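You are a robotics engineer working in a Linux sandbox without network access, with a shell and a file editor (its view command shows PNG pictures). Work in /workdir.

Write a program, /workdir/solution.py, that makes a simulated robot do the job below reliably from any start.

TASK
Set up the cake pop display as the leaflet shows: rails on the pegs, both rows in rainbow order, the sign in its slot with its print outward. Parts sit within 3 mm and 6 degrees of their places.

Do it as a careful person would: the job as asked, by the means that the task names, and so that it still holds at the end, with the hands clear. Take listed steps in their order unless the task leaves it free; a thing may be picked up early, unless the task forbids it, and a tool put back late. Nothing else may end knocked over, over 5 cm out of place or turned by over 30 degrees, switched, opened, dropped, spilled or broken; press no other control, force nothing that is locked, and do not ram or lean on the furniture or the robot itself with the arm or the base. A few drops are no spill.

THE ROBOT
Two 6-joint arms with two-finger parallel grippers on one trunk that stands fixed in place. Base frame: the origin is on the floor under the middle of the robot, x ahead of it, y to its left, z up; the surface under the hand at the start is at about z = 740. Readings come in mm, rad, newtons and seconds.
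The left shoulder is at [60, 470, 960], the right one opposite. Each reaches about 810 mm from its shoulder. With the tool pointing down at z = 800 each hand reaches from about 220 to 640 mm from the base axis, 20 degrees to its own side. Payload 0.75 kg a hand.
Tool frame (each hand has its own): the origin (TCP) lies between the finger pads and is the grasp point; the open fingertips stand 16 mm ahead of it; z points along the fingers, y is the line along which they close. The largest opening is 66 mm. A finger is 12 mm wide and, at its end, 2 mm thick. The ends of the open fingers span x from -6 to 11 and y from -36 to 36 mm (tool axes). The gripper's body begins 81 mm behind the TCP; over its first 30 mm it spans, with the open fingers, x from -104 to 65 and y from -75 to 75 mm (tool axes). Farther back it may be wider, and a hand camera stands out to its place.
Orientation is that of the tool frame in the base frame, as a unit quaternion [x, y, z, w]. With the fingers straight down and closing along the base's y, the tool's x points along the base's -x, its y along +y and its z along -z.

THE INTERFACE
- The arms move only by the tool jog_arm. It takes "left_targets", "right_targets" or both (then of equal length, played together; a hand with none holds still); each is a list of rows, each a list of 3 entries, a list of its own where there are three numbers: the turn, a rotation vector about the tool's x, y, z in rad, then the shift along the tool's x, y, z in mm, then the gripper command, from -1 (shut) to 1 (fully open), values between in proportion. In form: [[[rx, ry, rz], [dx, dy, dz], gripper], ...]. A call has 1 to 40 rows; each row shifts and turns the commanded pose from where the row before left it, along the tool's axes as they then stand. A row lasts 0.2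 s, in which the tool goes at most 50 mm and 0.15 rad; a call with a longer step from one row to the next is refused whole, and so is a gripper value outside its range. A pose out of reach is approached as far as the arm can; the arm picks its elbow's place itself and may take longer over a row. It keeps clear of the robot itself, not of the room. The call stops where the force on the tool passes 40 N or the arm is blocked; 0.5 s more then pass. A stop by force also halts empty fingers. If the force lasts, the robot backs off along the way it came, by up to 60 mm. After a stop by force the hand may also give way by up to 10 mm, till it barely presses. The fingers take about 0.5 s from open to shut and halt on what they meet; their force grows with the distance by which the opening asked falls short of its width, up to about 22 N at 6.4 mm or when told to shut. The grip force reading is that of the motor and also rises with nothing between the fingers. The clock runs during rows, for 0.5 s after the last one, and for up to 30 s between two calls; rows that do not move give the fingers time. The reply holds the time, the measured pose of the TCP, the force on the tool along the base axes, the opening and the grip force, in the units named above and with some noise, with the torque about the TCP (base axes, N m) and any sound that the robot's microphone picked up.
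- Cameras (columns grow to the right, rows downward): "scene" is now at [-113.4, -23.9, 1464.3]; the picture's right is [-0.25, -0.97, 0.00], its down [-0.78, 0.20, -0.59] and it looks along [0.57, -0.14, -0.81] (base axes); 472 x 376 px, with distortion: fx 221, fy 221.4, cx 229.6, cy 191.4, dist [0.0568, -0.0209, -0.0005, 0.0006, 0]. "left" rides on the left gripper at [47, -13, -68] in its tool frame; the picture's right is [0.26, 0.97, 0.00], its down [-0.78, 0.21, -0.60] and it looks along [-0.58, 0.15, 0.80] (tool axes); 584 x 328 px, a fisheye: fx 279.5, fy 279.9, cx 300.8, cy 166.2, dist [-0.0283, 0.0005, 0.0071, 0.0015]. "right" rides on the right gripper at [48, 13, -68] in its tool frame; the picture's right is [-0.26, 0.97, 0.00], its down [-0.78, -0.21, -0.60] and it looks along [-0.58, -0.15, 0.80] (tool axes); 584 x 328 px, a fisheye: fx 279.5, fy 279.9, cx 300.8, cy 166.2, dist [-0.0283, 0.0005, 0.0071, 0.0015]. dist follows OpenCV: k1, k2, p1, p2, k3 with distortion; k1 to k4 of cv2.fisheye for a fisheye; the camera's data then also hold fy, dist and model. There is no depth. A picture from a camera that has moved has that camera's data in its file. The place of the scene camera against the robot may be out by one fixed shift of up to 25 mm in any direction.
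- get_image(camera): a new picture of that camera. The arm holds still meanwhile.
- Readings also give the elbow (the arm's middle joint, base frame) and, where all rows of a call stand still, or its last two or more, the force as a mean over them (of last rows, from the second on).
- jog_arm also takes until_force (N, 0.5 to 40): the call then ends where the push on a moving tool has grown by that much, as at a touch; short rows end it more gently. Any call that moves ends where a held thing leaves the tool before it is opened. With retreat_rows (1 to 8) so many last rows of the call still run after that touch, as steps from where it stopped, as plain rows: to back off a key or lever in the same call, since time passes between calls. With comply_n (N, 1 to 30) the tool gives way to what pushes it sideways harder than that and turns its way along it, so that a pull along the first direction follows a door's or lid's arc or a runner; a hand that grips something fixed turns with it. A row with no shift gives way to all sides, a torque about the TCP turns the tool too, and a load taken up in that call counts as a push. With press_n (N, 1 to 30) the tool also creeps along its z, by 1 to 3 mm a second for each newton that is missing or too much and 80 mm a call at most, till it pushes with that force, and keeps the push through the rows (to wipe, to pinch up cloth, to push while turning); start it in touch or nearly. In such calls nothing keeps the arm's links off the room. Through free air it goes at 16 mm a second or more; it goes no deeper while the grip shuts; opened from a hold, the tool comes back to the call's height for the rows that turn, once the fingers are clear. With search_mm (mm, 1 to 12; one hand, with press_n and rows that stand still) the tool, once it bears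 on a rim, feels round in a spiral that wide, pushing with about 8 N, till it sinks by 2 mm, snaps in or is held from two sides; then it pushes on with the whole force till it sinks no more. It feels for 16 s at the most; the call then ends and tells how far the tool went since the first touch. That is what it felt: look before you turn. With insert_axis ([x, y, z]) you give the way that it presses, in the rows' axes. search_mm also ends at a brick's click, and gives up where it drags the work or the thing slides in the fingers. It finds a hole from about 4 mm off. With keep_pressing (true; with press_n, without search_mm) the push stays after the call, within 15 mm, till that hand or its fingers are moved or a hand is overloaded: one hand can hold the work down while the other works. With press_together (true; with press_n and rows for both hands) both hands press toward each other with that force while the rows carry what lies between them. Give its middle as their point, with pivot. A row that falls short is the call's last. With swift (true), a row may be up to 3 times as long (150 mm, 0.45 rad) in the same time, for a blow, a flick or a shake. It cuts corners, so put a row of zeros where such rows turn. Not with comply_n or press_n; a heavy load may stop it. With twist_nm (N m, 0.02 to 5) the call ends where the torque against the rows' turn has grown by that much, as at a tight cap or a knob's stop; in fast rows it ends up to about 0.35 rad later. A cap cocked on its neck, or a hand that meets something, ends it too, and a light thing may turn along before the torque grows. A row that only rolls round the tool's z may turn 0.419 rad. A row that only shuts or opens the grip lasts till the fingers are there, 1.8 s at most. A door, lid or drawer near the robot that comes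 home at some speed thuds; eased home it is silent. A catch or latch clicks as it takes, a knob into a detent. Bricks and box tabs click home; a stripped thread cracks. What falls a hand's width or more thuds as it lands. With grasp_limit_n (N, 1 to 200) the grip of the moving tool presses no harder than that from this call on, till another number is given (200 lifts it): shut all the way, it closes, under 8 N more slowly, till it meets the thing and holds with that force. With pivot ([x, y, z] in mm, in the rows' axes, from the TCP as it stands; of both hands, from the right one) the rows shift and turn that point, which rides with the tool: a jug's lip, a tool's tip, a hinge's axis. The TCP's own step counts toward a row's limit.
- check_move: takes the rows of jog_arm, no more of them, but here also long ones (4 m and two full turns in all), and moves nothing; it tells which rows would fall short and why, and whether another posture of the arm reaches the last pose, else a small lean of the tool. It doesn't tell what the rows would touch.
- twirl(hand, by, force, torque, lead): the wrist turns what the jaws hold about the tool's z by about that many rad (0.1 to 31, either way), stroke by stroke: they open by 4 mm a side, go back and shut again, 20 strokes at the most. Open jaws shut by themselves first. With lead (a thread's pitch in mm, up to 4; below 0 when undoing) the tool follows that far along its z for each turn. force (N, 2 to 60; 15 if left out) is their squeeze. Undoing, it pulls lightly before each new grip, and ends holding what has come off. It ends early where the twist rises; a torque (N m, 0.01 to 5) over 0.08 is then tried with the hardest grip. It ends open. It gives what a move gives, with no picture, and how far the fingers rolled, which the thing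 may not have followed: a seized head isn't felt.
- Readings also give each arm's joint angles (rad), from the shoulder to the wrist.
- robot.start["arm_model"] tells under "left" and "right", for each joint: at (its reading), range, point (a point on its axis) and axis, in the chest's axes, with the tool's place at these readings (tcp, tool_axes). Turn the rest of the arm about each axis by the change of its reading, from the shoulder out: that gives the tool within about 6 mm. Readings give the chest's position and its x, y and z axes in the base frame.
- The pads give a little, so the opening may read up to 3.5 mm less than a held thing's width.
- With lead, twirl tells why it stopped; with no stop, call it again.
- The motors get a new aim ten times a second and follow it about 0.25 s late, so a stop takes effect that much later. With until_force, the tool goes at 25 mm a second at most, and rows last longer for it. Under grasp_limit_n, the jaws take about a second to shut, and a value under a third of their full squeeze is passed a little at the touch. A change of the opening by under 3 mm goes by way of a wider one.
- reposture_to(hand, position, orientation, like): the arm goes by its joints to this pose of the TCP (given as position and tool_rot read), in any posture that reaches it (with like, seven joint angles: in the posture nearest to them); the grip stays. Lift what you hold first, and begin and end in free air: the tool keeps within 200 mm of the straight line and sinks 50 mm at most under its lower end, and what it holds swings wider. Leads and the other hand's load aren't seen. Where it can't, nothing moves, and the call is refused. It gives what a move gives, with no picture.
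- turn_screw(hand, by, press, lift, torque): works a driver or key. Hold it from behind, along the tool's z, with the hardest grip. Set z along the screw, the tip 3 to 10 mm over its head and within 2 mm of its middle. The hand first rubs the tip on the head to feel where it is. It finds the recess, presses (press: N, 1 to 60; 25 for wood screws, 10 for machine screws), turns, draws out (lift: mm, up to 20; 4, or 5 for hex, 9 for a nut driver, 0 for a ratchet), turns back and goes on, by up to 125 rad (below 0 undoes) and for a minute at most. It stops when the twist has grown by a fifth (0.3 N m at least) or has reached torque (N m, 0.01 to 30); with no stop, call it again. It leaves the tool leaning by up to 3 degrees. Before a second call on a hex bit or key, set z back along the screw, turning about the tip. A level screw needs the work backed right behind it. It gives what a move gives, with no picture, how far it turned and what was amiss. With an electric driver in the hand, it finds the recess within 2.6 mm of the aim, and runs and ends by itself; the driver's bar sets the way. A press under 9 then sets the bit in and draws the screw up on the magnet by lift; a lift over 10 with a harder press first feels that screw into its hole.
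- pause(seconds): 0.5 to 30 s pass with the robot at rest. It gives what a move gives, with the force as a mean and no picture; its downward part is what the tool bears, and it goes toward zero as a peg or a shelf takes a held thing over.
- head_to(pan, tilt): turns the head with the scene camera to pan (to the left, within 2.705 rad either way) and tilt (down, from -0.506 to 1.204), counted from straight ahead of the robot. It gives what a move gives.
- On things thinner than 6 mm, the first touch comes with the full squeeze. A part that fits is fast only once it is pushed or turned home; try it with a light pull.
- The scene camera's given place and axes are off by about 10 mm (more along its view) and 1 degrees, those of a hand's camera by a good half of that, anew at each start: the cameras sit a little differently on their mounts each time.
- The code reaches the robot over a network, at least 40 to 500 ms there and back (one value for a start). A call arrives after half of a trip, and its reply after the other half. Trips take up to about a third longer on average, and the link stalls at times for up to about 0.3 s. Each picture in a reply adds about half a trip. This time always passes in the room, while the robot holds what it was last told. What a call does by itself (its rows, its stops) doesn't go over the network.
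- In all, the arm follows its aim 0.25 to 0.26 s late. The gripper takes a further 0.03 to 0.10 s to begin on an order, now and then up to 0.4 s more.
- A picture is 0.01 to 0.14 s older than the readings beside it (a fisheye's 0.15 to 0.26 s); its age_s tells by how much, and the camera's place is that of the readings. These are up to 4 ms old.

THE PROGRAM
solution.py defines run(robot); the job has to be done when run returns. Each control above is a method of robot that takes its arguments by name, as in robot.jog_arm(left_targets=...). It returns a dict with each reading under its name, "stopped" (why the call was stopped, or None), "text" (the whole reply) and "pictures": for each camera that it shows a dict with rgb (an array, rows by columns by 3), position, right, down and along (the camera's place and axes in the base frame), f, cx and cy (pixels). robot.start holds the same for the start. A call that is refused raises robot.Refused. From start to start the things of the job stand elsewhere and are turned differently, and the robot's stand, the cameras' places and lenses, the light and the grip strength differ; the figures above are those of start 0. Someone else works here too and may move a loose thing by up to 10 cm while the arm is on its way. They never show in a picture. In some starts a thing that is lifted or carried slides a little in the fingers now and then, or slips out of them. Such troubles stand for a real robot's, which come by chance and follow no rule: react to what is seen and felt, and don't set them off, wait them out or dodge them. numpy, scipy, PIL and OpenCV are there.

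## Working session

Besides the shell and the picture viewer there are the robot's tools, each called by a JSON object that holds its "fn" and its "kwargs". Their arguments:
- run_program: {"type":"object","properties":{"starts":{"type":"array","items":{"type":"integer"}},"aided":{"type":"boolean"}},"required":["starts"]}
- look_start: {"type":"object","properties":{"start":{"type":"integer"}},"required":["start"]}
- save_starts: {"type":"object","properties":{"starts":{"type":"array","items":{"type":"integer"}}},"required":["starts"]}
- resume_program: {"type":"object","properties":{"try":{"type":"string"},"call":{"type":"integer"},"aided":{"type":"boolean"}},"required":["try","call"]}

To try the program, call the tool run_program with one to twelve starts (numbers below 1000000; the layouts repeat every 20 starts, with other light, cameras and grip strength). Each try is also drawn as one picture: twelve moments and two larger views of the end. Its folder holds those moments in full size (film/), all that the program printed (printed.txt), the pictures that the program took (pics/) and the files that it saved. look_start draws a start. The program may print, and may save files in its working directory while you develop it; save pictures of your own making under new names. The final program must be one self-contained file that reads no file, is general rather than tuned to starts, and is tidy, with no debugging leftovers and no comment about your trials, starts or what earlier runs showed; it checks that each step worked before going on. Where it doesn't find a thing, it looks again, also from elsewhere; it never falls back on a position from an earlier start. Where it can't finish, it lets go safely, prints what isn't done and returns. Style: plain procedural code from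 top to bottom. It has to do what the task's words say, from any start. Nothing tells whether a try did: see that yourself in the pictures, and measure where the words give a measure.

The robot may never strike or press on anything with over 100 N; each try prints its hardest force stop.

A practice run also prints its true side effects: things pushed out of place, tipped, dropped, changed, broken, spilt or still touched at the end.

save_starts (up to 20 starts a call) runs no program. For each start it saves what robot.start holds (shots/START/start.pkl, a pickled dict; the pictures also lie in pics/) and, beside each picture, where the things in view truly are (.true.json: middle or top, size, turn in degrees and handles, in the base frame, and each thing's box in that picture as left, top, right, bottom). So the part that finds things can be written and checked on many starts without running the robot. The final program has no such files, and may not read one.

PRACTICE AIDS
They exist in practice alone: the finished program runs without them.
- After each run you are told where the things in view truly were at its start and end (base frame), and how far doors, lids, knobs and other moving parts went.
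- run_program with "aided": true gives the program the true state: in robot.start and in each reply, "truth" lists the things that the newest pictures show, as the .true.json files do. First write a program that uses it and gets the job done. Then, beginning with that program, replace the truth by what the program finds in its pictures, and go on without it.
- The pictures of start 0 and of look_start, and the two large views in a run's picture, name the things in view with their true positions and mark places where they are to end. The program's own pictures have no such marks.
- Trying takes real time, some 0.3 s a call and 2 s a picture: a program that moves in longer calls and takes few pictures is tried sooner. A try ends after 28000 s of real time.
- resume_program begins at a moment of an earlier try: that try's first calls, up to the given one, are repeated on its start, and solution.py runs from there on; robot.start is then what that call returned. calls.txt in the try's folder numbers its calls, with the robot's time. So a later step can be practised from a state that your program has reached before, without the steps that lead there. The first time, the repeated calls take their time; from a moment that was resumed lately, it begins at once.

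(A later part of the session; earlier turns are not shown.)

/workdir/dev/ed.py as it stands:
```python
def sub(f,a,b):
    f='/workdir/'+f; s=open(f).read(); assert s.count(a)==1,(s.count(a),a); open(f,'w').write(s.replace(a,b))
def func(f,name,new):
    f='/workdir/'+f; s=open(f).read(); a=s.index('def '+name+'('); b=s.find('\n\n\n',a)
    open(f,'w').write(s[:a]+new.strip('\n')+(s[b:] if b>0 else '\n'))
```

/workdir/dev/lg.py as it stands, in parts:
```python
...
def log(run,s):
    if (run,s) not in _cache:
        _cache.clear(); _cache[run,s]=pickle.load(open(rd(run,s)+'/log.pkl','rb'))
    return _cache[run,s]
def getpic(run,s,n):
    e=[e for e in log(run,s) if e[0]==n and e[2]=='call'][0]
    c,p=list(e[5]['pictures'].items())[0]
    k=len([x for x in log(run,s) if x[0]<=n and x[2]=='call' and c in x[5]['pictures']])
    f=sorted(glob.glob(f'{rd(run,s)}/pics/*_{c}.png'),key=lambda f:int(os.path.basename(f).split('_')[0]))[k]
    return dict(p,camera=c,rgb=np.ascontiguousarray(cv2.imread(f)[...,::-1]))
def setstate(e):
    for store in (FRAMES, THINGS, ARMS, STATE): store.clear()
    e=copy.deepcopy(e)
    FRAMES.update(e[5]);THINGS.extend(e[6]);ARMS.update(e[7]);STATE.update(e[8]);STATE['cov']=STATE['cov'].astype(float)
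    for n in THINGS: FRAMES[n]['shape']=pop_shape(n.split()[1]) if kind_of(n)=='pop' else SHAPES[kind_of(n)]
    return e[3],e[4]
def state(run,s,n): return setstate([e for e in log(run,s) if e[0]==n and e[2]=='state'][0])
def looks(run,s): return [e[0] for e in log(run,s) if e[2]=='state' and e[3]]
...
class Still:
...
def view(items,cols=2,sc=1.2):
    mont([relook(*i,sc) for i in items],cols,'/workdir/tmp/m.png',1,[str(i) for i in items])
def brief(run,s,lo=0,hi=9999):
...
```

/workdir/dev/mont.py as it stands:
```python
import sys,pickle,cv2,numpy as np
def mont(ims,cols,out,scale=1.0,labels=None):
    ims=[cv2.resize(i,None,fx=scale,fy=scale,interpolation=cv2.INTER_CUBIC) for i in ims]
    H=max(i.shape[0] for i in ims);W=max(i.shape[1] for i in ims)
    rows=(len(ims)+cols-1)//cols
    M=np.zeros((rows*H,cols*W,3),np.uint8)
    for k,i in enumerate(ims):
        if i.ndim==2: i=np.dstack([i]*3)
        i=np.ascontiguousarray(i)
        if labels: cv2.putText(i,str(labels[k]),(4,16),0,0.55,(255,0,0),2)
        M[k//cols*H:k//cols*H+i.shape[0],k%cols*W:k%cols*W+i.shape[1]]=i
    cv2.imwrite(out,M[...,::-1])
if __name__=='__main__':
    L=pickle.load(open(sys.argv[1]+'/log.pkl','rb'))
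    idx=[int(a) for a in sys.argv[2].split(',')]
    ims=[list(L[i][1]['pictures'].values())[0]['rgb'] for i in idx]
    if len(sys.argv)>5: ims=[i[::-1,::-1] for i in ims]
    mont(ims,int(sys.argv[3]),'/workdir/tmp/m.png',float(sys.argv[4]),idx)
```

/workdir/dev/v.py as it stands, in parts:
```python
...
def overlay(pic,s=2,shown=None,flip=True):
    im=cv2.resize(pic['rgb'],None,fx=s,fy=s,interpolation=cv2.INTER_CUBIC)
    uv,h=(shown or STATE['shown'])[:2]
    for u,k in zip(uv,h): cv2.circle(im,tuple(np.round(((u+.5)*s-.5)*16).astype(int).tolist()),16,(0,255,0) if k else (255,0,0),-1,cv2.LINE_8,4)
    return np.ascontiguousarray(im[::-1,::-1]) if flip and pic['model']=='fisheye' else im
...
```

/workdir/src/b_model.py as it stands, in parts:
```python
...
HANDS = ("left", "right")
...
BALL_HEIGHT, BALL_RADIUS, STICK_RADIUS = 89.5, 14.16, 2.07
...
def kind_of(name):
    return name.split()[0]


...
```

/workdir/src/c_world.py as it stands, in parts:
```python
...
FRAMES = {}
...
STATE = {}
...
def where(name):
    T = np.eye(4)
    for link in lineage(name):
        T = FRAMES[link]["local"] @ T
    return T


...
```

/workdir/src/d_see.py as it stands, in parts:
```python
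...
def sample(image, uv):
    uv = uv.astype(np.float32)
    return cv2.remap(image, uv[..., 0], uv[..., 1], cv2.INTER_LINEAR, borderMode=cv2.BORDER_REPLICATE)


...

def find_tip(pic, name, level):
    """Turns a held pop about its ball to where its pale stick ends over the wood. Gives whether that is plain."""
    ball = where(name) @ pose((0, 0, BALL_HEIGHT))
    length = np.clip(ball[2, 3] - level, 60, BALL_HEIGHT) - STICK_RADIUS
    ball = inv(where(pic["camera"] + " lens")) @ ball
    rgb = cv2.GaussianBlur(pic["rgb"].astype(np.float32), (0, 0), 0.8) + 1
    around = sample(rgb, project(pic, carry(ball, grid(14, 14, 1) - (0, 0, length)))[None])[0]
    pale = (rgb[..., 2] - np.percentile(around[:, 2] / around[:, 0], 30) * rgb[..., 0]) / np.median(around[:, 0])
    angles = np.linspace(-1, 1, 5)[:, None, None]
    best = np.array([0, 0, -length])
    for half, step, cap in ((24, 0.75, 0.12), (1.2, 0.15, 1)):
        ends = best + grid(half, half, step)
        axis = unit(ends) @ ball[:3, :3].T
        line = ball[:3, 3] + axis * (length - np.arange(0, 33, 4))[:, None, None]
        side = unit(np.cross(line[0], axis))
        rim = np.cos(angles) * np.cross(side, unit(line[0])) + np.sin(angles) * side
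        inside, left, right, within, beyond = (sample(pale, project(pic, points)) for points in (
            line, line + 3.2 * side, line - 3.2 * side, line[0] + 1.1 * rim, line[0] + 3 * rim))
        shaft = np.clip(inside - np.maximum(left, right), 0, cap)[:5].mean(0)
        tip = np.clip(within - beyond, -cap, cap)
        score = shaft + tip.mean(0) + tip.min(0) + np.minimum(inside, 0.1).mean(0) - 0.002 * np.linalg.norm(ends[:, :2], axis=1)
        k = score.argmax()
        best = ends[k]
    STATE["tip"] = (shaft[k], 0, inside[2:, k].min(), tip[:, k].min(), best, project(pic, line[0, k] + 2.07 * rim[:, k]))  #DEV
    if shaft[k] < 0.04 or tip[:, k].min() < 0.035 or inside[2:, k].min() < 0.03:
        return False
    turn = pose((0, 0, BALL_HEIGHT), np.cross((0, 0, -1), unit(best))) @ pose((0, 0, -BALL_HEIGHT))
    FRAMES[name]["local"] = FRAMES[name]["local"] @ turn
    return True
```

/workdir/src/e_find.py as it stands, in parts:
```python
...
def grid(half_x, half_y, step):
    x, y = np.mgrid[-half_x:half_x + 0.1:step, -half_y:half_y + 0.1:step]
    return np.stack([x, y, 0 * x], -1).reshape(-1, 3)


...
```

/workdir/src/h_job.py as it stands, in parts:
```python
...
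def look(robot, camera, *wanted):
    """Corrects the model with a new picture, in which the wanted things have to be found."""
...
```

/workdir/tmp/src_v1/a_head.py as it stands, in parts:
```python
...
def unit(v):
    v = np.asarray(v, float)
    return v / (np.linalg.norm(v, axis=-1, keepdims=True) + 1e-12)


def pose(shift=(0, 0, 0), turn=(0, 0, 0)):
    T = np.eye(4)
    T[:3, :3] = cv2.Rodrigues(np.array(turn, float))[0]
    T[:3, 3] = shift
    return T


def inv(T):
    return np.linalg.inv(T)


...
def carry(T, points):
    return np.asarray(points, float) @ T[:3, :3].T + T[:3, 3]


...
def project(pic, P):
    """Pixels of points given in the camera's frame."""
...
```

```bash
cd /workdir/dev; sed -n 143,156p ../runs/011_start26/calls.txt | cut -c1-200; python - <<'E'
exec(open('lg.py').read())
print(looks(11,26)[:16]); brief(11,26,6,27)
for e in log(11,26):
    if e[2]=='call' and 148<=e[0]<=153: print(e[0],e[1],e[4],{k:e[5][k] for k in ('right_position','right_finger_gap','right_force','stopped')}, e[5].get('sound'), e[5].get('text','')[-200:])
view([(11,26,n) for n in (24,25,27,161)],2,1.1)
E
```

```text
143 163.8 s jog_arm
144 166.1 s jog_arm
145 166.2 s get_image
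146 167.7 s jog_arm
147 169.0 s jog_arm
148 169.1 s get_image
149 170.6 s jog_arm
150 172.1 s jog_arm
151 174.5 s jog_arm
152 175.4 s jog_arm
153 176.6 s jog_arm
154 177.8 s jog_arm
155 181.1 s jog_arm
156 181.2 s get_image
[6, 8, 11, 16, 18, 19, 24, 25, 27, 32, 33, 34, 37, 39, 40, 44]
26 
#6 t7 rail 2->stand 0 right g3/54: 79 G(-0.6,0.1,-0.3) 87 G(-0.8,0.4,-0.6) gap27.4 50/69 73/65 L(2.9,3.0,10.1|0.0,0.0,3.3|23) L(-1.4,-1.7,5.7|-0.0,0.0,-0.5|3) L(0.9,0.5,2.4|0.1,-0.0,0.5|7) L(-0.3,-0.7,6.1|0.2,-0.0,0.2|5) L(0.0,-0.5,6.3|0.4,-0.0,0.3|6) 80/67 L(0.0,-0.3,6.4|0.1,-0.0,0.4|5) [#27 missing left {'rail 2': (0.42), 'stand': (0.62)}] 11/56 [#27 trouble rail 2 not seen where expected]Traceback (most recent call last):
  File "<stdin>", line 4, in <module>
KeyError: 'right_position'
```

View /workdir/tmp/m.png

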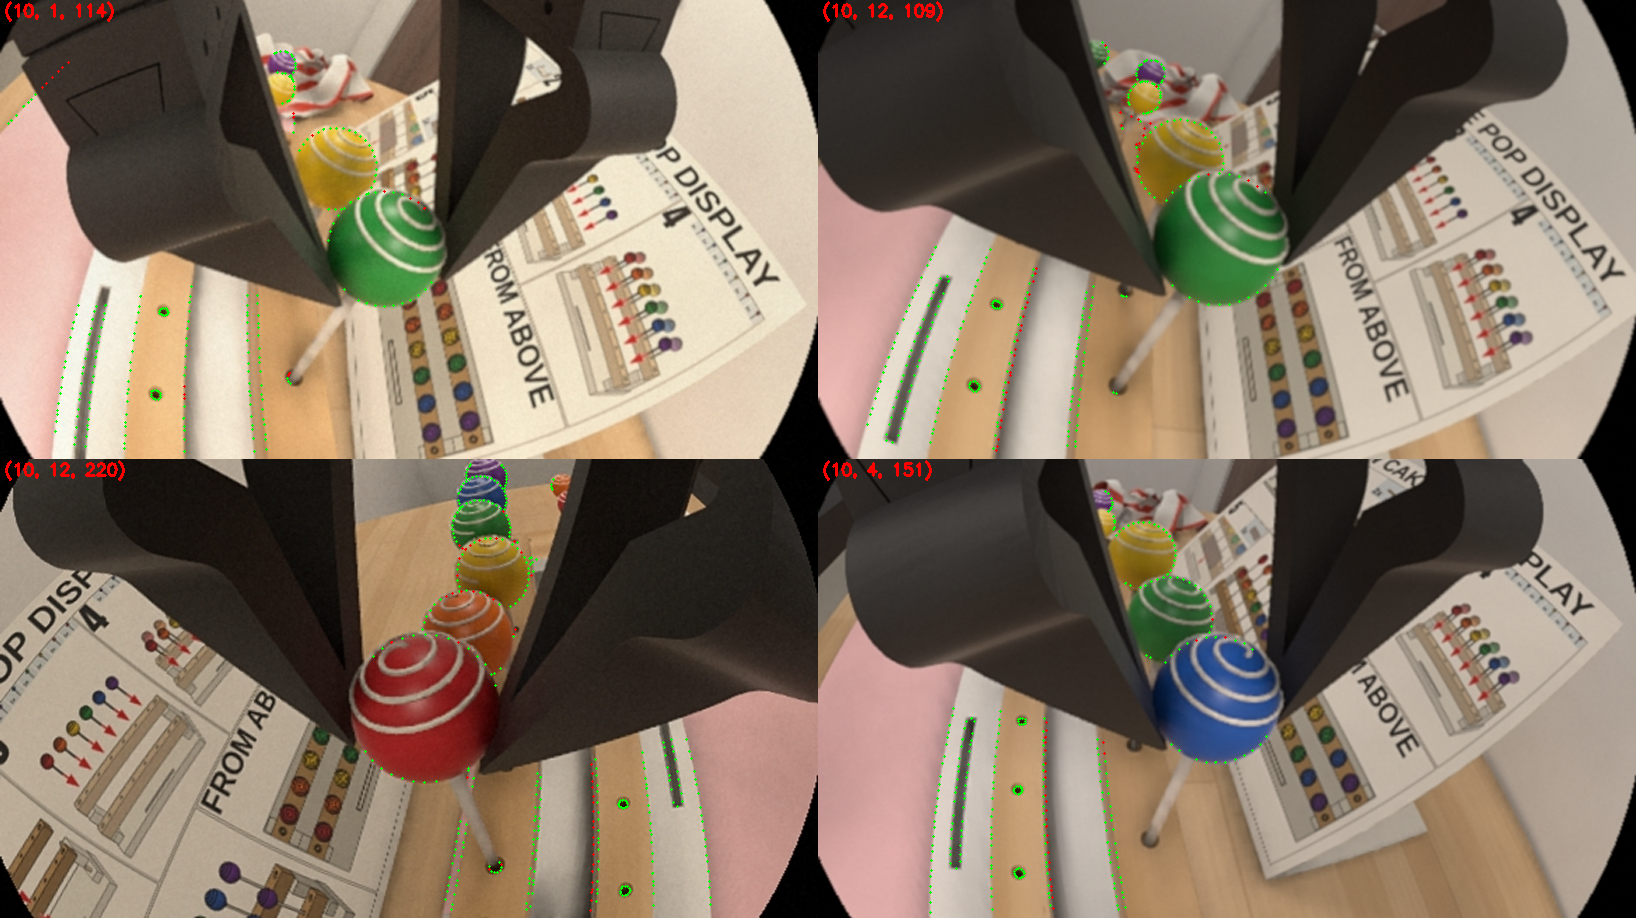

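```bash
cd /workdir/dev; python - <<'E'
exec(open('lg.py').read())
for e in log(11,26):
    if e[2]=='call' and e[3]=='jog_arm' and 148<=e[0]<=153: print(e[0],e[1],e[4],{k:e[5][k] for k in ('right_position','right_finger_gap','right_force','right_gripper_force','stopped')}, e[5].get('sound'), e[5].get('text','')[-100:])
view([(11,26,n) for n in (24,27,156,161)],2,1.1)
E
```

```text
149 170.6 {'right_targets': 2, 'grasp_limit_n': 200} {'right_position': [378.0, -37.8, 774.7], 'right_finger_gap': 27.8, 'right_force': [-2.8, -3.9, 3.6], 'right_gripper_force': 24.2, 'stopped': None} None 
150 172.1 {'right_targets': 4} {'right_position': [376.5, -37.5, 805.2], 'right_finger_gap': 27.8, 'right_force': [5.7, 4.4, -7.7], 'right_gripper_force': 24.3, 'stopped': None} None 
151 174.5 {'right_targets': 9} {'right_position': [542.9, -45.2, 932.3], 'right_finger_gap': 0.0, 'right_force': [-10.1, -5.6, -0.5], 'right_gripper_force': 19.1, 'stopped': None} None 
152 175.4 {'left_targets': 12} {'right_position': [542.7, -45.2, 932.4], 'right_finger_gap': 0.0, 'right_force': [-8.7, -4.3, -1.7], 'right_gripper_force': 18.6, 'stopped': 'stopped in row 1 (right hand): the held thing left the tool; the commanded pose is now the measured one'} None pped in row 1 (right hand): the held thing left the tool; the commanded pose is now the measured one
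153 176.6 {'right_targets': 3} {'right_position': [541.2, -45.5, 947.0], 'right_finger_gap': 0.0, 'right_force': [9.6, 5.2, -1.2], 'right_gripper_force': 18.8, 'stopped': None} None 
27 rail 2 not seen where expected
161 rail 1 not seen where expected
```

View /workdir/tmp/m.png

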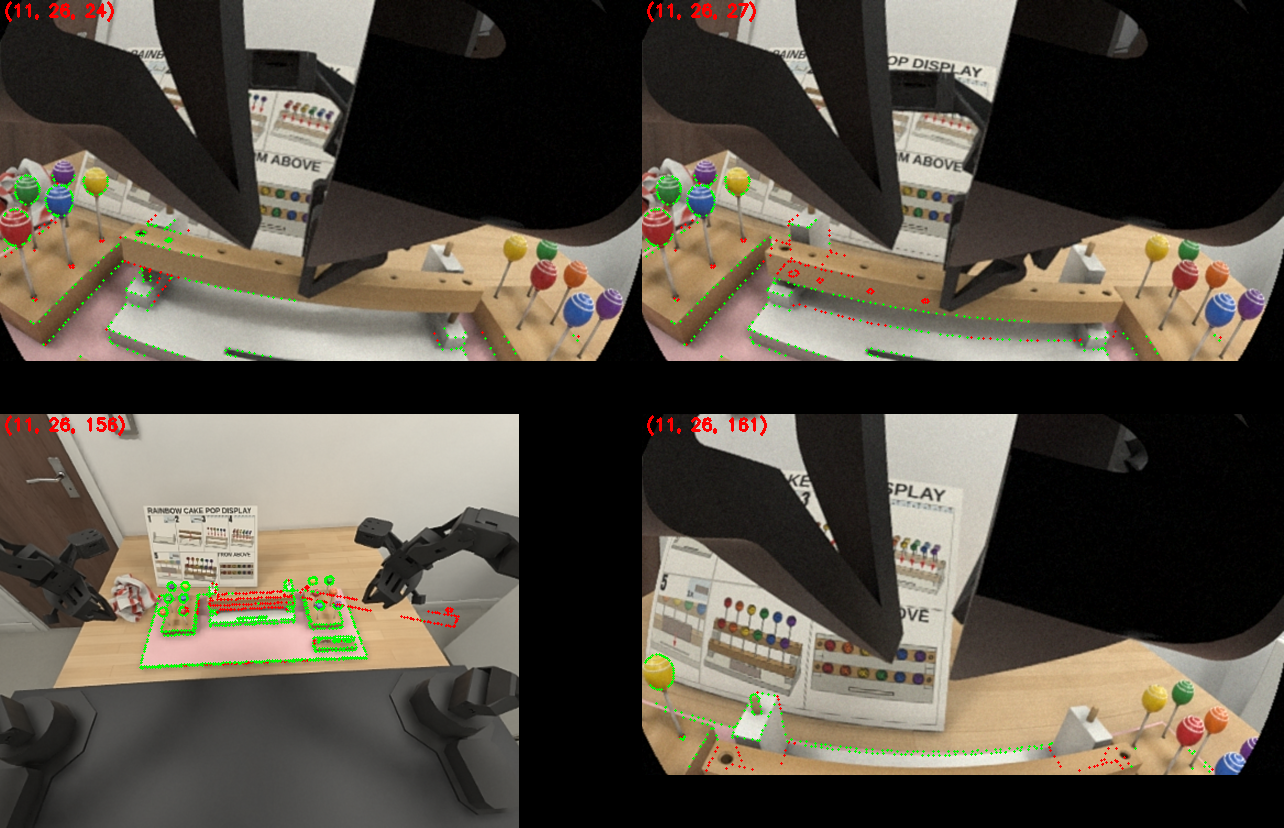

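```bash
cd /workdir/dev; python - <<'E'
exec(open('lg.py').read())
brief(11,29,211,235);print([n for n in looks(11,29) if 211<n<236])
brief(11,36,293,305);print([n for n in looks(11,36) if 293<n<306])
view([(11,29,216),(11,29,222),(11,29,229),(11,29,231),(11,29,235),(11,36,305),(11,28,365),(11,28,388),(11,28,390)],3,0.95)
E
```

```text
29  92 #211seated(-0.0,-0.0,0.3)
#211 t256 pop purple 2->rail 2 23 left g3/52: 76 G(0.4,1.1,-1.2) 77 G(0.5,1.1,-0.4) gap25.7 45/91 48/87 L(1.7,-7.7,11.0|58) L(0.8,-0.9,4.2|4) L(-0.6,-0.8,4.8|1) L(0.5,-1.1,4.7|4) L(-1.4,-0.6,5.0|8) L(-0.8,0.6,5.4|8) L(0.5,-0.4,4.5|7) 49/86 L(0.8,0.0,4.3|4) 52/84 #231bite(2.9,-1.6,5.5) [#235 missing left {'pop purple 2': (0.07)}] 9 [#235 trouble pop purple 2 not seen where expected]
[213, 216, 220, 222, 229, 231, 235]
36  79 #293seated(0.0,-0.0,-1.0)
#293 t340 pop blue 2->rail 2 -69 left g8/52: 82 G(0.9,0.0,0.2) 87 G(0.5,0.9,0.6) gap28.3 83/88 84/78 L(0.1,5.3,13.2|84) [#305 trouble pop blue 2 could not be lined up]
[296, 299, 303, 305]
235 pop purple 2 not seen where expected
365 sign not seen where expected
```

View /workdir/tmp/m.png

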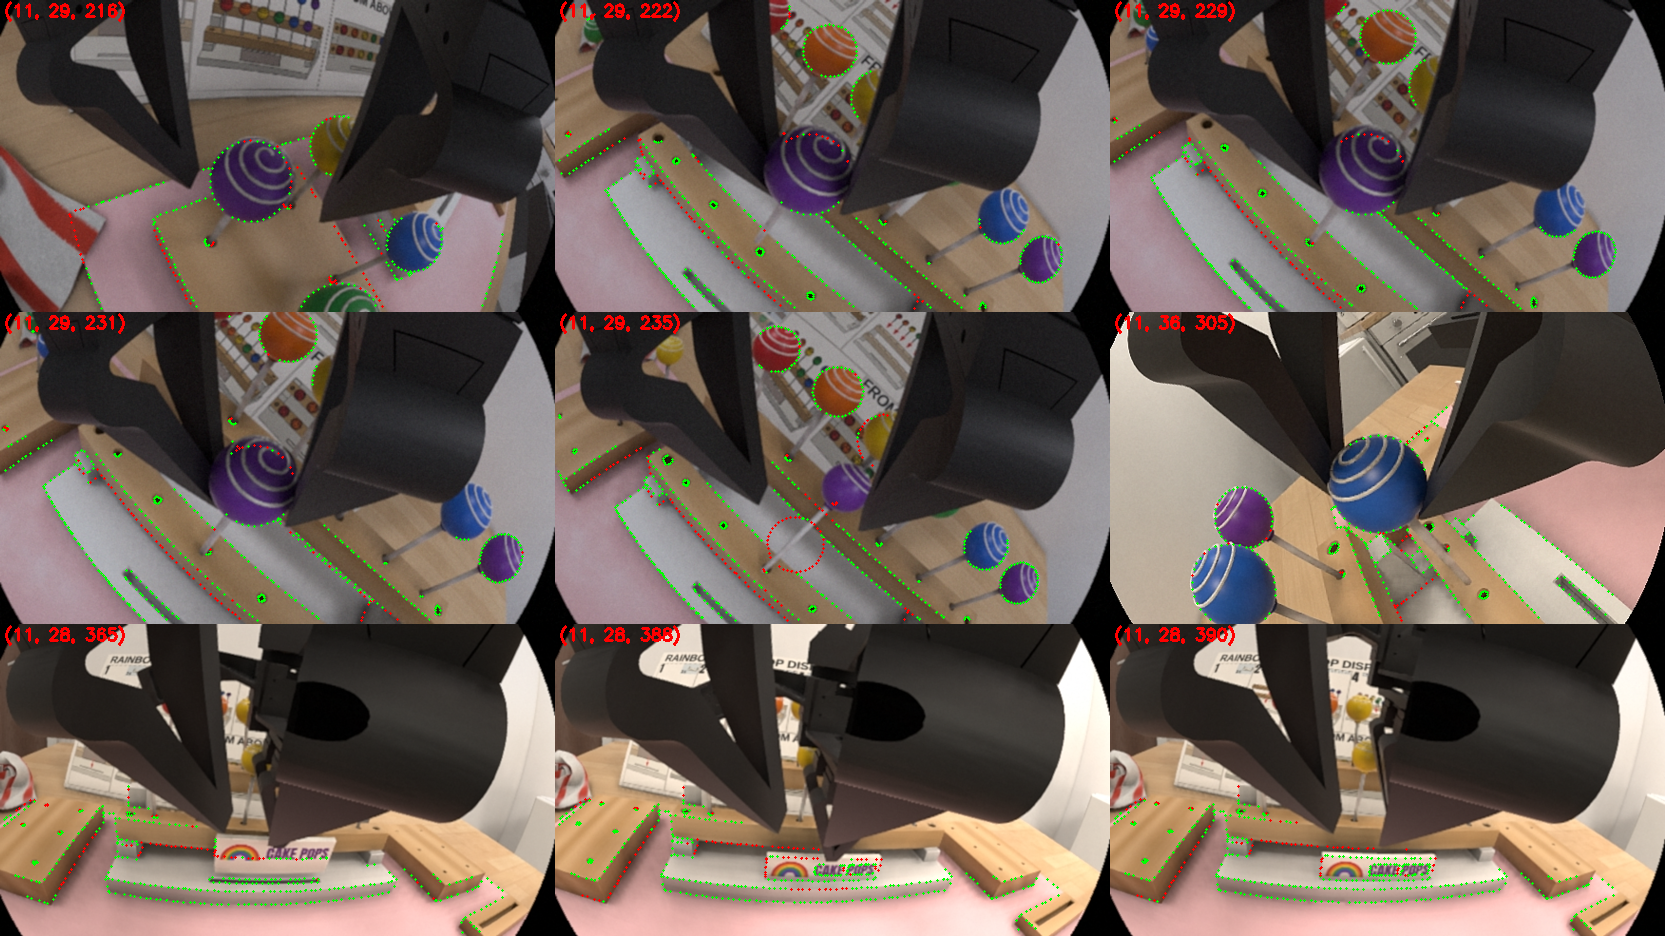

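```bash
cd /workdir/dev; nproc; cat v.py | head -50; cat > t_ball.py <<'E'
exec(open('lg.py').read())
def fit_ball(pic,name):
    hand=FRAMES[name]['parent']
    view=inv(FRAMES[hand+' lens']['local'])
    rgb=cv2.GaussianBlur(pic['rgb'],(0,0),0.8)
    rgb=cv2.morphologyEx(rgb,cv2.MORPH_OPEN,cv2.getStructuringElement(cv2.MORPH_ELLIPSE,(7,7))).astype(np.float32)+8
    hue=rgb/np.linalg.norm(rgb,axis=2,keepdims=True)
    best=carry(FRAMES[name]['local'],(0,0,BALL_HEIGHT))
    own=np.median(sample(hue,project(pic,carry(view,best)+grid(7,7,1))[None])[0],axis=0)
    unlike=np.minimum(np.linalg.norm(hue-own,axis=2)/np.linalg.norm(own-0.577),1).astype(np.float32)
    a=np.linspace(0,2*np.pi,48,endpoint=False)[:,None,None]
    c=carry(view,best)
    for half,step in((9,1),(1.2,.2)):
        r=np.arange(-half,half+.01,step)
        C=c+np.stack(np.meshgrid(r,r,r),-1).reshape(-1,3)*(.6,.6,1.5)
        u=unit(np.cross(C,(0,1,0)));v=np.cross(unit(C),u)
        rim=(np.cos(a)*u+np.sin(a)*v)/np.sqrt(1-BALL_RADIUS**2/(C*C).sum(1))[:,None]
        d=sample(unlike,project(pic,C+rim*(BALL_RADIUS+.6)))-sample(unlike,project(pic,C+rim*(BALL_RADIUS-.6)))
        sc=d.mean(0);k=sc.argmax();c=C[k]
    return carry(inv(view),c),sc[k],project(pic,c+rim[:,k]*BALL_RADIUS)
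def one(rs):
    run,s=rs;out=[];gap=None;done=set()
    for e in log(run,s):
        if e[2]=='bring': plan=e[6]
        if e[2]=='gap': gap=e[3];k=0
        if e[2]=='state' and e[3] in HANDS and e[4] and kind_of(e[4][0])=='pop' and e[5][e[4][0]]['parent']==e[3]:
            k+=1
            if k!=2: continue
            c,w=setstate(e);p=getpic(run,s,e[0]);name=w[0]
            try: look(Still(p),c,*w)
            except RuntimeError: pass
            b=carry(FRAMES[name]['local'],(0,0,BALL_HEIGHT));f,sc,_=fit_ball(p,name)
            out.append(f"{s} #{e[0]} {name[4:7]} {c[0]}{plan[1]} g{gap} {b.round(1)} {(f-b).round(1)} {sc:.2f}")
    return out
if __name__=='__main__':
    from multiprocessing import Pool
    for o in Pool(4).map(one,eval(sys.argv[1])): print('\n'.join(o))
E
python t_ball.py "[(11,29),(11,36),(11,28),(11,34)]"
```

```text
2
import sys,pickle,json,os,time,glob,copy
os.environ['OPENBLAS_NUM_THREADS']='1'
for f in sorted(glob.glob('/workdir/src/*.py')): exec(compile(open(f).read(),f,'exec'))
from mont import mont
np.set_printoptions(precision=2,suppress=True,linewidth=200)
def load(run,s=None):
    return pickle.load(open(glob.glob(f'/workdir/runs/{run:03d}_*'+('' if s is None else f'start{s}'))[0]+'/log.pkl','rb'))
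def pic_of(e): return list(e[1]['pictures'].values())[0]
def shot(s): return pickle.load(open(f'/workdir/shots/{s}/start.pkl','rb'))
def rpose(r,h):
    T=pose(r[h+'_position']);T[:3,:3]=Rotation.from_quat(r[h+'_tool_rot']).as_matrix();return T
def reset():
    FRAMES.clear();ARMS.clear();STATE.clear();STATE['cov']=np.zeros((0,0))
def overlay(pic,s=2,shown=None,flip=True):
    im=cv2.resize(pic['rgb'],None,fx=s,fy=s,interpolation=cv2.INTER_CUBIC)
    uv,h=(shown or STATE['shown'])[:2]
    for u,k in zip(uv,h): cv2.circle(im,tuple(np.round(((u+.5)*s-.5)*16).astype(int).tolist()),16,(0,255,0) if k else (255,0,0),-1,cv2.LINE_8,4)
    return np.ascontiguousarray(im[::-1,::-1]) if flip and pic['model']=='fisheye' else im
def dim_terms(cam,names,Dd,keys,rebuild,prior):
    """normal equations for dimensions after marginalising the state"""
    from scipy.spatial import cKDTree
    _,hits,e,J,change,moved=STATE['shown']
    view=where(cam)
    P0=contours(solids(names,view))[0]
    correct(-change); Pb=contours(solids(names,where(cam)))[0]; correct(change)
    idx=cKDTree(Pb).query(e['P'])[1]
    G=[]
    for k in keys:
        Dd[k]+=1e-4;rebuild();P1=contours(solids(names,view))[0];Dd[k]-=1e-4
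        G.append(np.einsum('ni,nij,nj->n',e['normal'],e['flow'],(P1-P0)[idx]*1e4))
    rebuild()
    G=np.array(G).T;H=np.einsum('ni,nik->nk',e['normal'],J);w=e['weight']
    y=e['found']+H@(moved-change)
    C=np.linalg.solve(np.eye(len(prior))+prior@(H.T*w)@H,prior)
    B=(G.T*w)@H
    return (G.T*w)@G-B@C@B.T,(G.T*w)@y-B@C@((H.T*w)@y)
def calib0(p,h,Tr,gap=66):
    reset()
    set_frame(h,None,Tr,np.zeros(6))
    set_frame(h+' cam',h,inv(Tr)@camera_pose(p),[.012,.012,.012,4,4,9])
    set_frame(h+' tips',h,np.eye(4),np.zeros(6),fingers(gap,FINGER_END))
    set_frame(h+' fingers',h,np.eye(4),np.zeros(6),fingers(gap,[(-20,-20,21,0,21)]+FINGER_HULL[1:]))
    align(p,h+' cam',[h+' tips'],[h+' fingers'])
    return FRAMES[h+' cam']['local']
def truth0(s): return json.load(open(f'/workdir/shots/{s%20}/pics/000_scene.true.json'))['things']
def layout_T(s):
    A=np.array([x['centre'][:2] for x in truth0(1)]);B=np.array([x['centre'][:2] for x in truth0(s)])
    k=[0,1,2,9,10,11,12,13,14,15];A=A[k];B=B[k]
    a=A-A.mean(0);b=B-B.mean(0);th=np.arctan2((a[:,0]*b[:,1]-a[:,1]*b[:,0]).sum(),(a*b).sum())
    return pose([*B.mean(0),0],[0,0,th])@pose([*-A.mean(0),0])
29 #69 yel r5 g28.2 [2.3 0.1 3.2] [-0.   0.5 -0.3] 0.36
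29 #106 gre r3 g28.3 [3.6 0.6 3.9] [-0.3  0.3  0.6] 0.42
29 #127 blu r3 g27.7 [3.1 0.4 4.6] [ 0.3  0.1 -0.9] 0.43
29 #151 pur r1 g28.2 [2.1 0.3 4.4] [-0.   0.5  0.1] 0.44
29 #177 ora l6 g28.3 [ 5.2 -0.5  2.9] [ 0.3  0.  -1.3] 0.39
29 #199 red l4 g27.6 [ 4.4 -0.6  2.3] [ 1.3 -0.4 -2.7] 0.35
29 #222 pur l3 g25.7 [0.9 0.4 5. ] [ 2.3 -0.4 -5.8] 0.44
36 #68 yel r5 g28.3 [2.8 0.5 2.6] [ 0.7 -0.3 -1. ] 0.39
36 #89 gre r3 g28.3 [2.8 0.8 2.9] [-0.5 -0.4  1. ] 0.48
36 #112 blu r3 g27.7 [4.2 0.7 4.3] [ 0.6 -0.2 -1.9] 0.47
36 #133 pur r1 g28.6 [2.5 0.7 3.9] [-1.1 -0.   1.4] 0.45
36 #157 ora l6 g28.3 [ 4.5 -0.5  3.9] [ 0.4 -0.1 -1.2] 0.34
36 #181 red l4 g27.4 [ 4.2 -0.6  3.5] [ 0.3 -0.1 -0.6] 0.33
36 #203 pur l3 g28.0 [ 1.5 -0.1  4.4] [ 0.6 -0.  -1.8] 0.49
36 #232 pur r4 g27.4 [3.4 0.5 5. ] [-1.6 -1.2  3.5] 0.46
36 #261 red r7 g28.3 [2.9 0.3 5.7] [-0.3 -0.3  0.9] 0.37
36 #283 ora r5 g27.7 [5.1 0.5 3.9] [ 0.5  0.  -1.1] 0.33
36 #305 blu l8 g28.3 [ 6.2 -0.2  3.3] [-1.6  0.3  2.6] 0.51
28 #75 yel r5 g28.1 [5.5 0.3 8.1] [ 0.3  0.1 -0.2] 0.31
28 #97 gre r3 g28.3 [5.7 0.7 8.1] [-1.1 -0.   2.2] 0.48
28 #122 blu r3 g27.5 [4.5 0.6 4.6] [ 0.3  0.1 -0.2] 0.48
28 #144 pur r1 g28.3 [2.9 0.5 2.9] [-0.5 -0.   1.1] 0.48
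28 #168 ora l6 g28.3 [ 5.9 -0.6  4.9] [0.  0.1 0.4] 0.39
28 #190 red l4 g27.7 [ 3.5 -0.9  3.9] [-0.9  0.2  2.7] 0.32
28 #211 pur l5 g26.5 [2.6 0.3 3.3] [ 1.3 -0.4 -4.2] 0.55
28 #232 pur r4 g28.3 [4.4 0.4 5.4] [-0.9 -0.7  2.2] 0.50
28 #252 red r7 g28.3 [4.2 0.1 3.8] [-0.8 -0.1  1.6] 0.42
28 #273 ora r5 g27.7 [3.9 0.2 5.8] [ 1.   0.3 -1.8] 0.31
28 #296 blu l8 g28.3 [ 5.1 -0.4  3.9] [-1.6  0.8  3.2] 0.52
28 #319 gre l8 g28.3 [ 2.9 -0.4  4.2] [-1.   0.8  2.1] 0.44
28 #343 yel l6 g27.7 [ 2.5 -0.8  3.7] [ 0.4  0.1 -1.3] 0.33
34 #73 yel r5 g28.1 [2.6 0.1 3.2] [0.1 0.1 0.1] 0.37
34 #96 gre r5 g28.3 [1.2 0.1 6.7] [-0.8 -0.2  2. ] 0.50
34 #121 blu r3 g27.7 [4.6 0.5 4.3] [ 0.2 -0.2 -0.6] 0.43
34 #143 pur r1 g28.3 [1.8 0.3 3.3] [ 0.5  0.1 -1.1] 0.42
34 #166 ora l6 g28.3 [ 5.5 -0.4  3.2] [ 0.6 -0.1 -1.4] 0.34
34 #188 red l4 g27.7 [ 6.7 -0.8  3.8] [ 1.1 -0.1 -2.2] 0.35
34 #212 pur l3 g27.3 [2.2 0.2 5.1] [ 1.8 -0.2 -5. ] 0.51
34 #244 pur r4 g27.7 [4.6 0.3 7.3] [-0.9 -0.6  2.2] 0.50
34 #264 red r7 g28.1 [5.9 0.  4.4] [-0.8  0.2  1.3] 0.37
34 #284 ora r5 g27.7 [3.5 0.2 4.9] [ 0.1 -0.1  0.1] 0.38
34 #304 blu l8 g28.3 [ 4.8 -0.1  3.4] [-1.9  0.7  3.7] 0.48
34 #328 gre l6 g28.1 [ 4.4 -0.3  0.8] [-1.3 -0.   2.8] 0.40
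34 #353 yel l6 g27.7 [ 5.1 -0.5  4.1] [ 1.  -0.  -1.5] 0.31
```

```bash
cd /workdir/dev; cat > /workdir/dev/t_b2.py <<'E'
__name__='x'
exec(open('t_ball.py').read())
ims=[];items=eval(sys.argv[1])
for run,s,n in items:
    c,w=state(run,s,n);p=getpic(run,s,n);name=w[0];look(Still(p),c,*w);sc=3
    im=overlay(p,sc,flip=False)
    if FRAMES[name]['parent'] in HANDS:
        for u in fit_ball(p,name)[2]: cv2.circle(im,tuple(np.round(((u+.5)*sc-.5)*16).astype(int).tolist()),16,(255,255,0),-1,cv2.LINE_8,4)
    uv=project(p,carry(inv(where(c+' lens'))@where(name),(0,0,BALL_HEIGHT)))
    ims.append(np.ascontiguousarray(cv2.getRectSubPix(im,(390,380),tuple(map(float,uv*sc)))[::-1,::-1]))
mont(ims,4,'/workdir/tmp/m.png',1,[str(i) for i in items])
E
python t_b2.py "[(11,29,216),(11,29,222),(11,34,212),(11,34,304),(11,28,211),(11,36,232),(11,29,199),(11,34,328)]"
```

```text
(no output)
```

View /workdir/tmp/m.png

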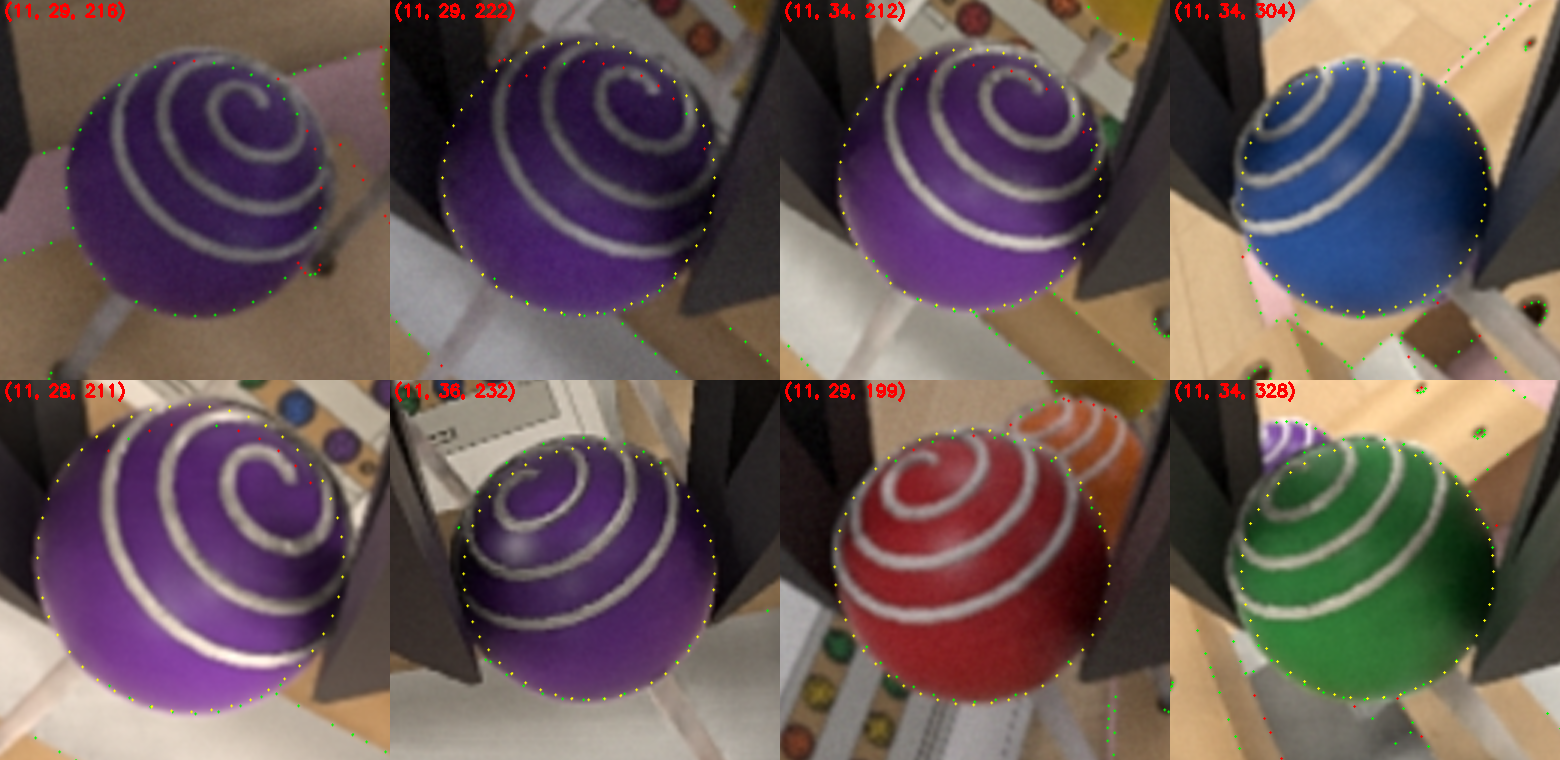

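```bash
cd /workdir/dev; python - <<'E'
exec(open('ed.py').read())
sub('src/d_see.py','def find_tip(','''def find_ball(pic, name):
    """Shifts a held pop to where its ball shows: first by its hue, then by its outline, without the icing."""
    rgb = cv2.morphologyEx(cv2.GaussianBlur(pic["rgb"], (0, 0), 0.8), cv2.MORPH_OPEN,
                           cv2.getStructuringElement(cv2.MORPH_ELLIPSE, (7, 7))).astype(np.float32) + 8
    to_camera = inv(where(pic["camera"] + " lens")) @ where(name)
    best = carry(to_camera, (0, 0, BALL_HEIGHT))
    hue = unit(np.median(sample(rgb, project(pic, best + grid(6, 6, 1))[None])[0], axis=0))
    unlike = np.minimum(np.linalg.norm(unit(rgb) - hue, axis=2) / np.linalg.norm(hue - 3 ** -0.5), 1)
    angles = np.linspace(0, 2 * np.pi, 48, endpoint=False)[:, None, None]
    cube = np.mgrid[-7:8, -7:8, -7:8].reshape(3, -1).T
    for step, image in ((1.0, unlike[..., None]), (0.14, rgb)):
        centres = best + step * (cube * (1, 1, 0) + 3 * cube[:, 2:] * unit(best))
        side = unit(np.cross(centres, (0, 1, 0)))
        rim = np.cos(angles) * side + np.sin(angles) * np.cross(unit(centres), side)
        rim /= np.sqrt(1 - BALL_RADIUS ** 2 / np.square(centres).sum(1, keepdims=True))
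        inner, outer = (sample(image, project(pic, centres + rim * (BALL_RADIUS + way * (0.3 + 0.5 * step))))
                        for way in (-1, 1))
        contrast = np.sqrt(np.linalg.norm(outer - inner, axis=2)) if image is rgb else outer - inner
        best = centres[contrast.mean(0).argmax()]
    STATE["rim"] = project(pic, best + rim[:, contrast.mean(0).argmax()] * BALL_RADIUS)  #DEV
    FRAMES[name]["local"] = FRAMES[name]["local"] @ pose(carry(inv(to_camera), best) - (0, 0, BALL_HEIGHT))


def find_tip(''')
s=open('t_ball.py').read()
a=s.index('def fit_ball');b=s.index('def one')
s=s[:a]+'''def fit_ball(pic,name):
    find_ball(pic,name);return carry(FRAMES[name]['local'],(0,0,BALL_HEIGHT)),0,STATE['rim']
'''+s[b:]
s=s.replace("{sc:.2f}","").replace("print('\\n'.join(o))","print(' |'.join(o))").replace("Pool(4)","Pool(2)")
open('t_ball.py','w').write(s)
E
python t_ball.py "[(11,29),(11,36),(11,28),(11,34)]"; python t_b2.py "[(11,29,177),(11,29,222),(11,34,212),(11,34,304),(11,28,211),(11,36,232),(11,29,199),(11,34,353)]"
```

```text
29 #69 yel r5 g28.2 [2.3 0.1 3.2] [ 1.  -0.1 -2.5]  |29 #106 gre r3 g28.3 [3.6 0.6 3.9] [ 0.4 -0.2 -0.8]  |29 #127 blu r3 g27.7 [3.1 0.4 4.6] [ 1.2 -0.  -2.3]  |29 #151 pur r1 g28.2 [2.1 0.3 4.4] [ 0.6 -0.2 -1.7]  |29 #177 ora l6 g28.3 [ 5.2 -0.5  2.9] [ 0.7 -0.  -2.1]  |29 #199 red l4 g27.6 [ 4.4 -0.6  2.3] [ 1.   0.2 -2. ]  |29 #222 pur l3 g25.7 [0.9 0.4 5. ] [ 3.1 -0.7 -7.7] 
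36 #68 yel r5 g28.3 [2.8 0.5 2.6] [ 1.  -0.1 -1.9]  |36 #89 gre r3 g28.3 [2.8 0.8 2.9] [ 0.5 -0.1 -0.7]  |36 #112 blu r3 g27.7 [4.2 0.7 4.3] [0.1 0.  0.1]  |36 #133 pur r1 g28.6 [2.5 0.7 3.9] [ 0.4 -0.  -0.8]  |36 #157 ora l6 g28.3 [ 4.5 -0.5  3.9] [ 0.9  0.1 -2. ]  |36 #181 red l4 g27.4 [ 4.2 -0.6  3.5] [ 1.2  0.3 -2.9]  |36 #203 pur l3 g28.0 [ 1.5 -0.1  4.4] [ 2.2 -0.5 -4.7]  |36 #232 pur r4 g27.4 [3.4 0.5 5. ] [-0.1 -0.2 -0. ]  |36 #261 red r7 g28.3 [2.9 0.3 5.7] [-0.1 -0.2 -0. ]  |36 #283 ora r5 g27.7 [5.1 0.5 3.9] [ 0.8 -0.  -1.5]  |36 #305 blu l8 g28.3 [ 6.2 -0.2  3.3] [-0.2  0.3 -0.1] 
28 #75 yel r5 g28.1 [5.5 0.3 8.1] [ 1.1  0.  -2.4]  |28 #97 gre r3 g28.3 [5.7 0.7 8.1] [ 0.  -0.1  0.1]  |28 #122 blu r3 g27.5 [4.5 0.6 4.6] [ 1.5 -0.  -2.6]  |28 #144 pur r1 g28.3 [2.9 0.5 2.9] [ 0.8 -0.1 -1.5]  |28 #168 ora l6 g28.3 [ 5.9 -0.6  4.9] [ 0.4  0.1 -0.7]  |28 #190 red l4 g27.7 [ 3.5 -0.9  3.9] [ 0.5  0.2 -1.3]  |28 #211 pur l5 g26.5 [2.6 0.3 3.3] [ 2.2 -1.3 -6.6]  |28 #232 pur r4 g28.3 [4.4 0.4 5.4] [-0.  -0.1  0. ]  |28 #252 red r7 g28.3 [4.2 0.1 3.8] [ 0.2 -0.2 -0.4]  |28 #273 ora r5 g27.7 [3.9 0.2 5.8] [ 1.   0.1 -1.4]  |28 #296 blu l8 g28.3 [ 5.1 -0.4  3.9] [-0.1  0.3 -0. ]  |28 #319 gre l8 g28.3 [ 2.9 -0.4  4.2] [0.  0.3 0. ]  |28 #343 yel l6 g27.7 [ 2.5 -0.8  3.7] [ 0.5  0.2 -1.8] 
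34 #73 yel r5 g28.1 [2.6 0.1 3.2] [ 1.2 -0.1 -2.8]  |34 #96 gre r5 g28.3 [1.2 0.1 6.7] [ 0.4 -0.1 -0.3]  |34 #121 blu r3 g27.7 [4.6 0.5 4.3] [ 1.2  0.1 -2.3]  |34 #143 pur r1 g28.3 [1.8 0.3 3.3] [ 0.6  0.1 -1.1]  |34 #166 ora l6 g28.3 [ 5.5 -0.4  3.2] [ 0.9  0.  -2. ]  |34 #188 red l4 g27.7 [ 6.7 -0.8  3.8] [ 1.   0.3 -2. ]  |34 #212 pur l3 g27.3 [2.2 0.2 5.1] [ 2.  -0.1 -5.4]  |34 #244 pur r4 g27.7 [4.6 0.3 7.3] [-1.2 -0.5  2.8]  |34 #264 red r7 g28.1 [5.9 0.  4.4] [ 0.1 -0.1 -0.4]  |34 #284 ora r5 g27.7 [3.5 0.2 4.9] [ 0.3  0.1 -0.3]  |34 #304 blu l8 g28.3 [ 4.8 -0.1  3.4] [-1.3  0.3  2.8]  |34 #328 gre l6 g28.1 [ 4.4 -0.3  0.8] [ 0.5  0.3 -1.2]  |34 #353 yel l6 g27.7 [ 5.1 -0.5  4.1] [ 1.4 -0.1 -3.2] 
```

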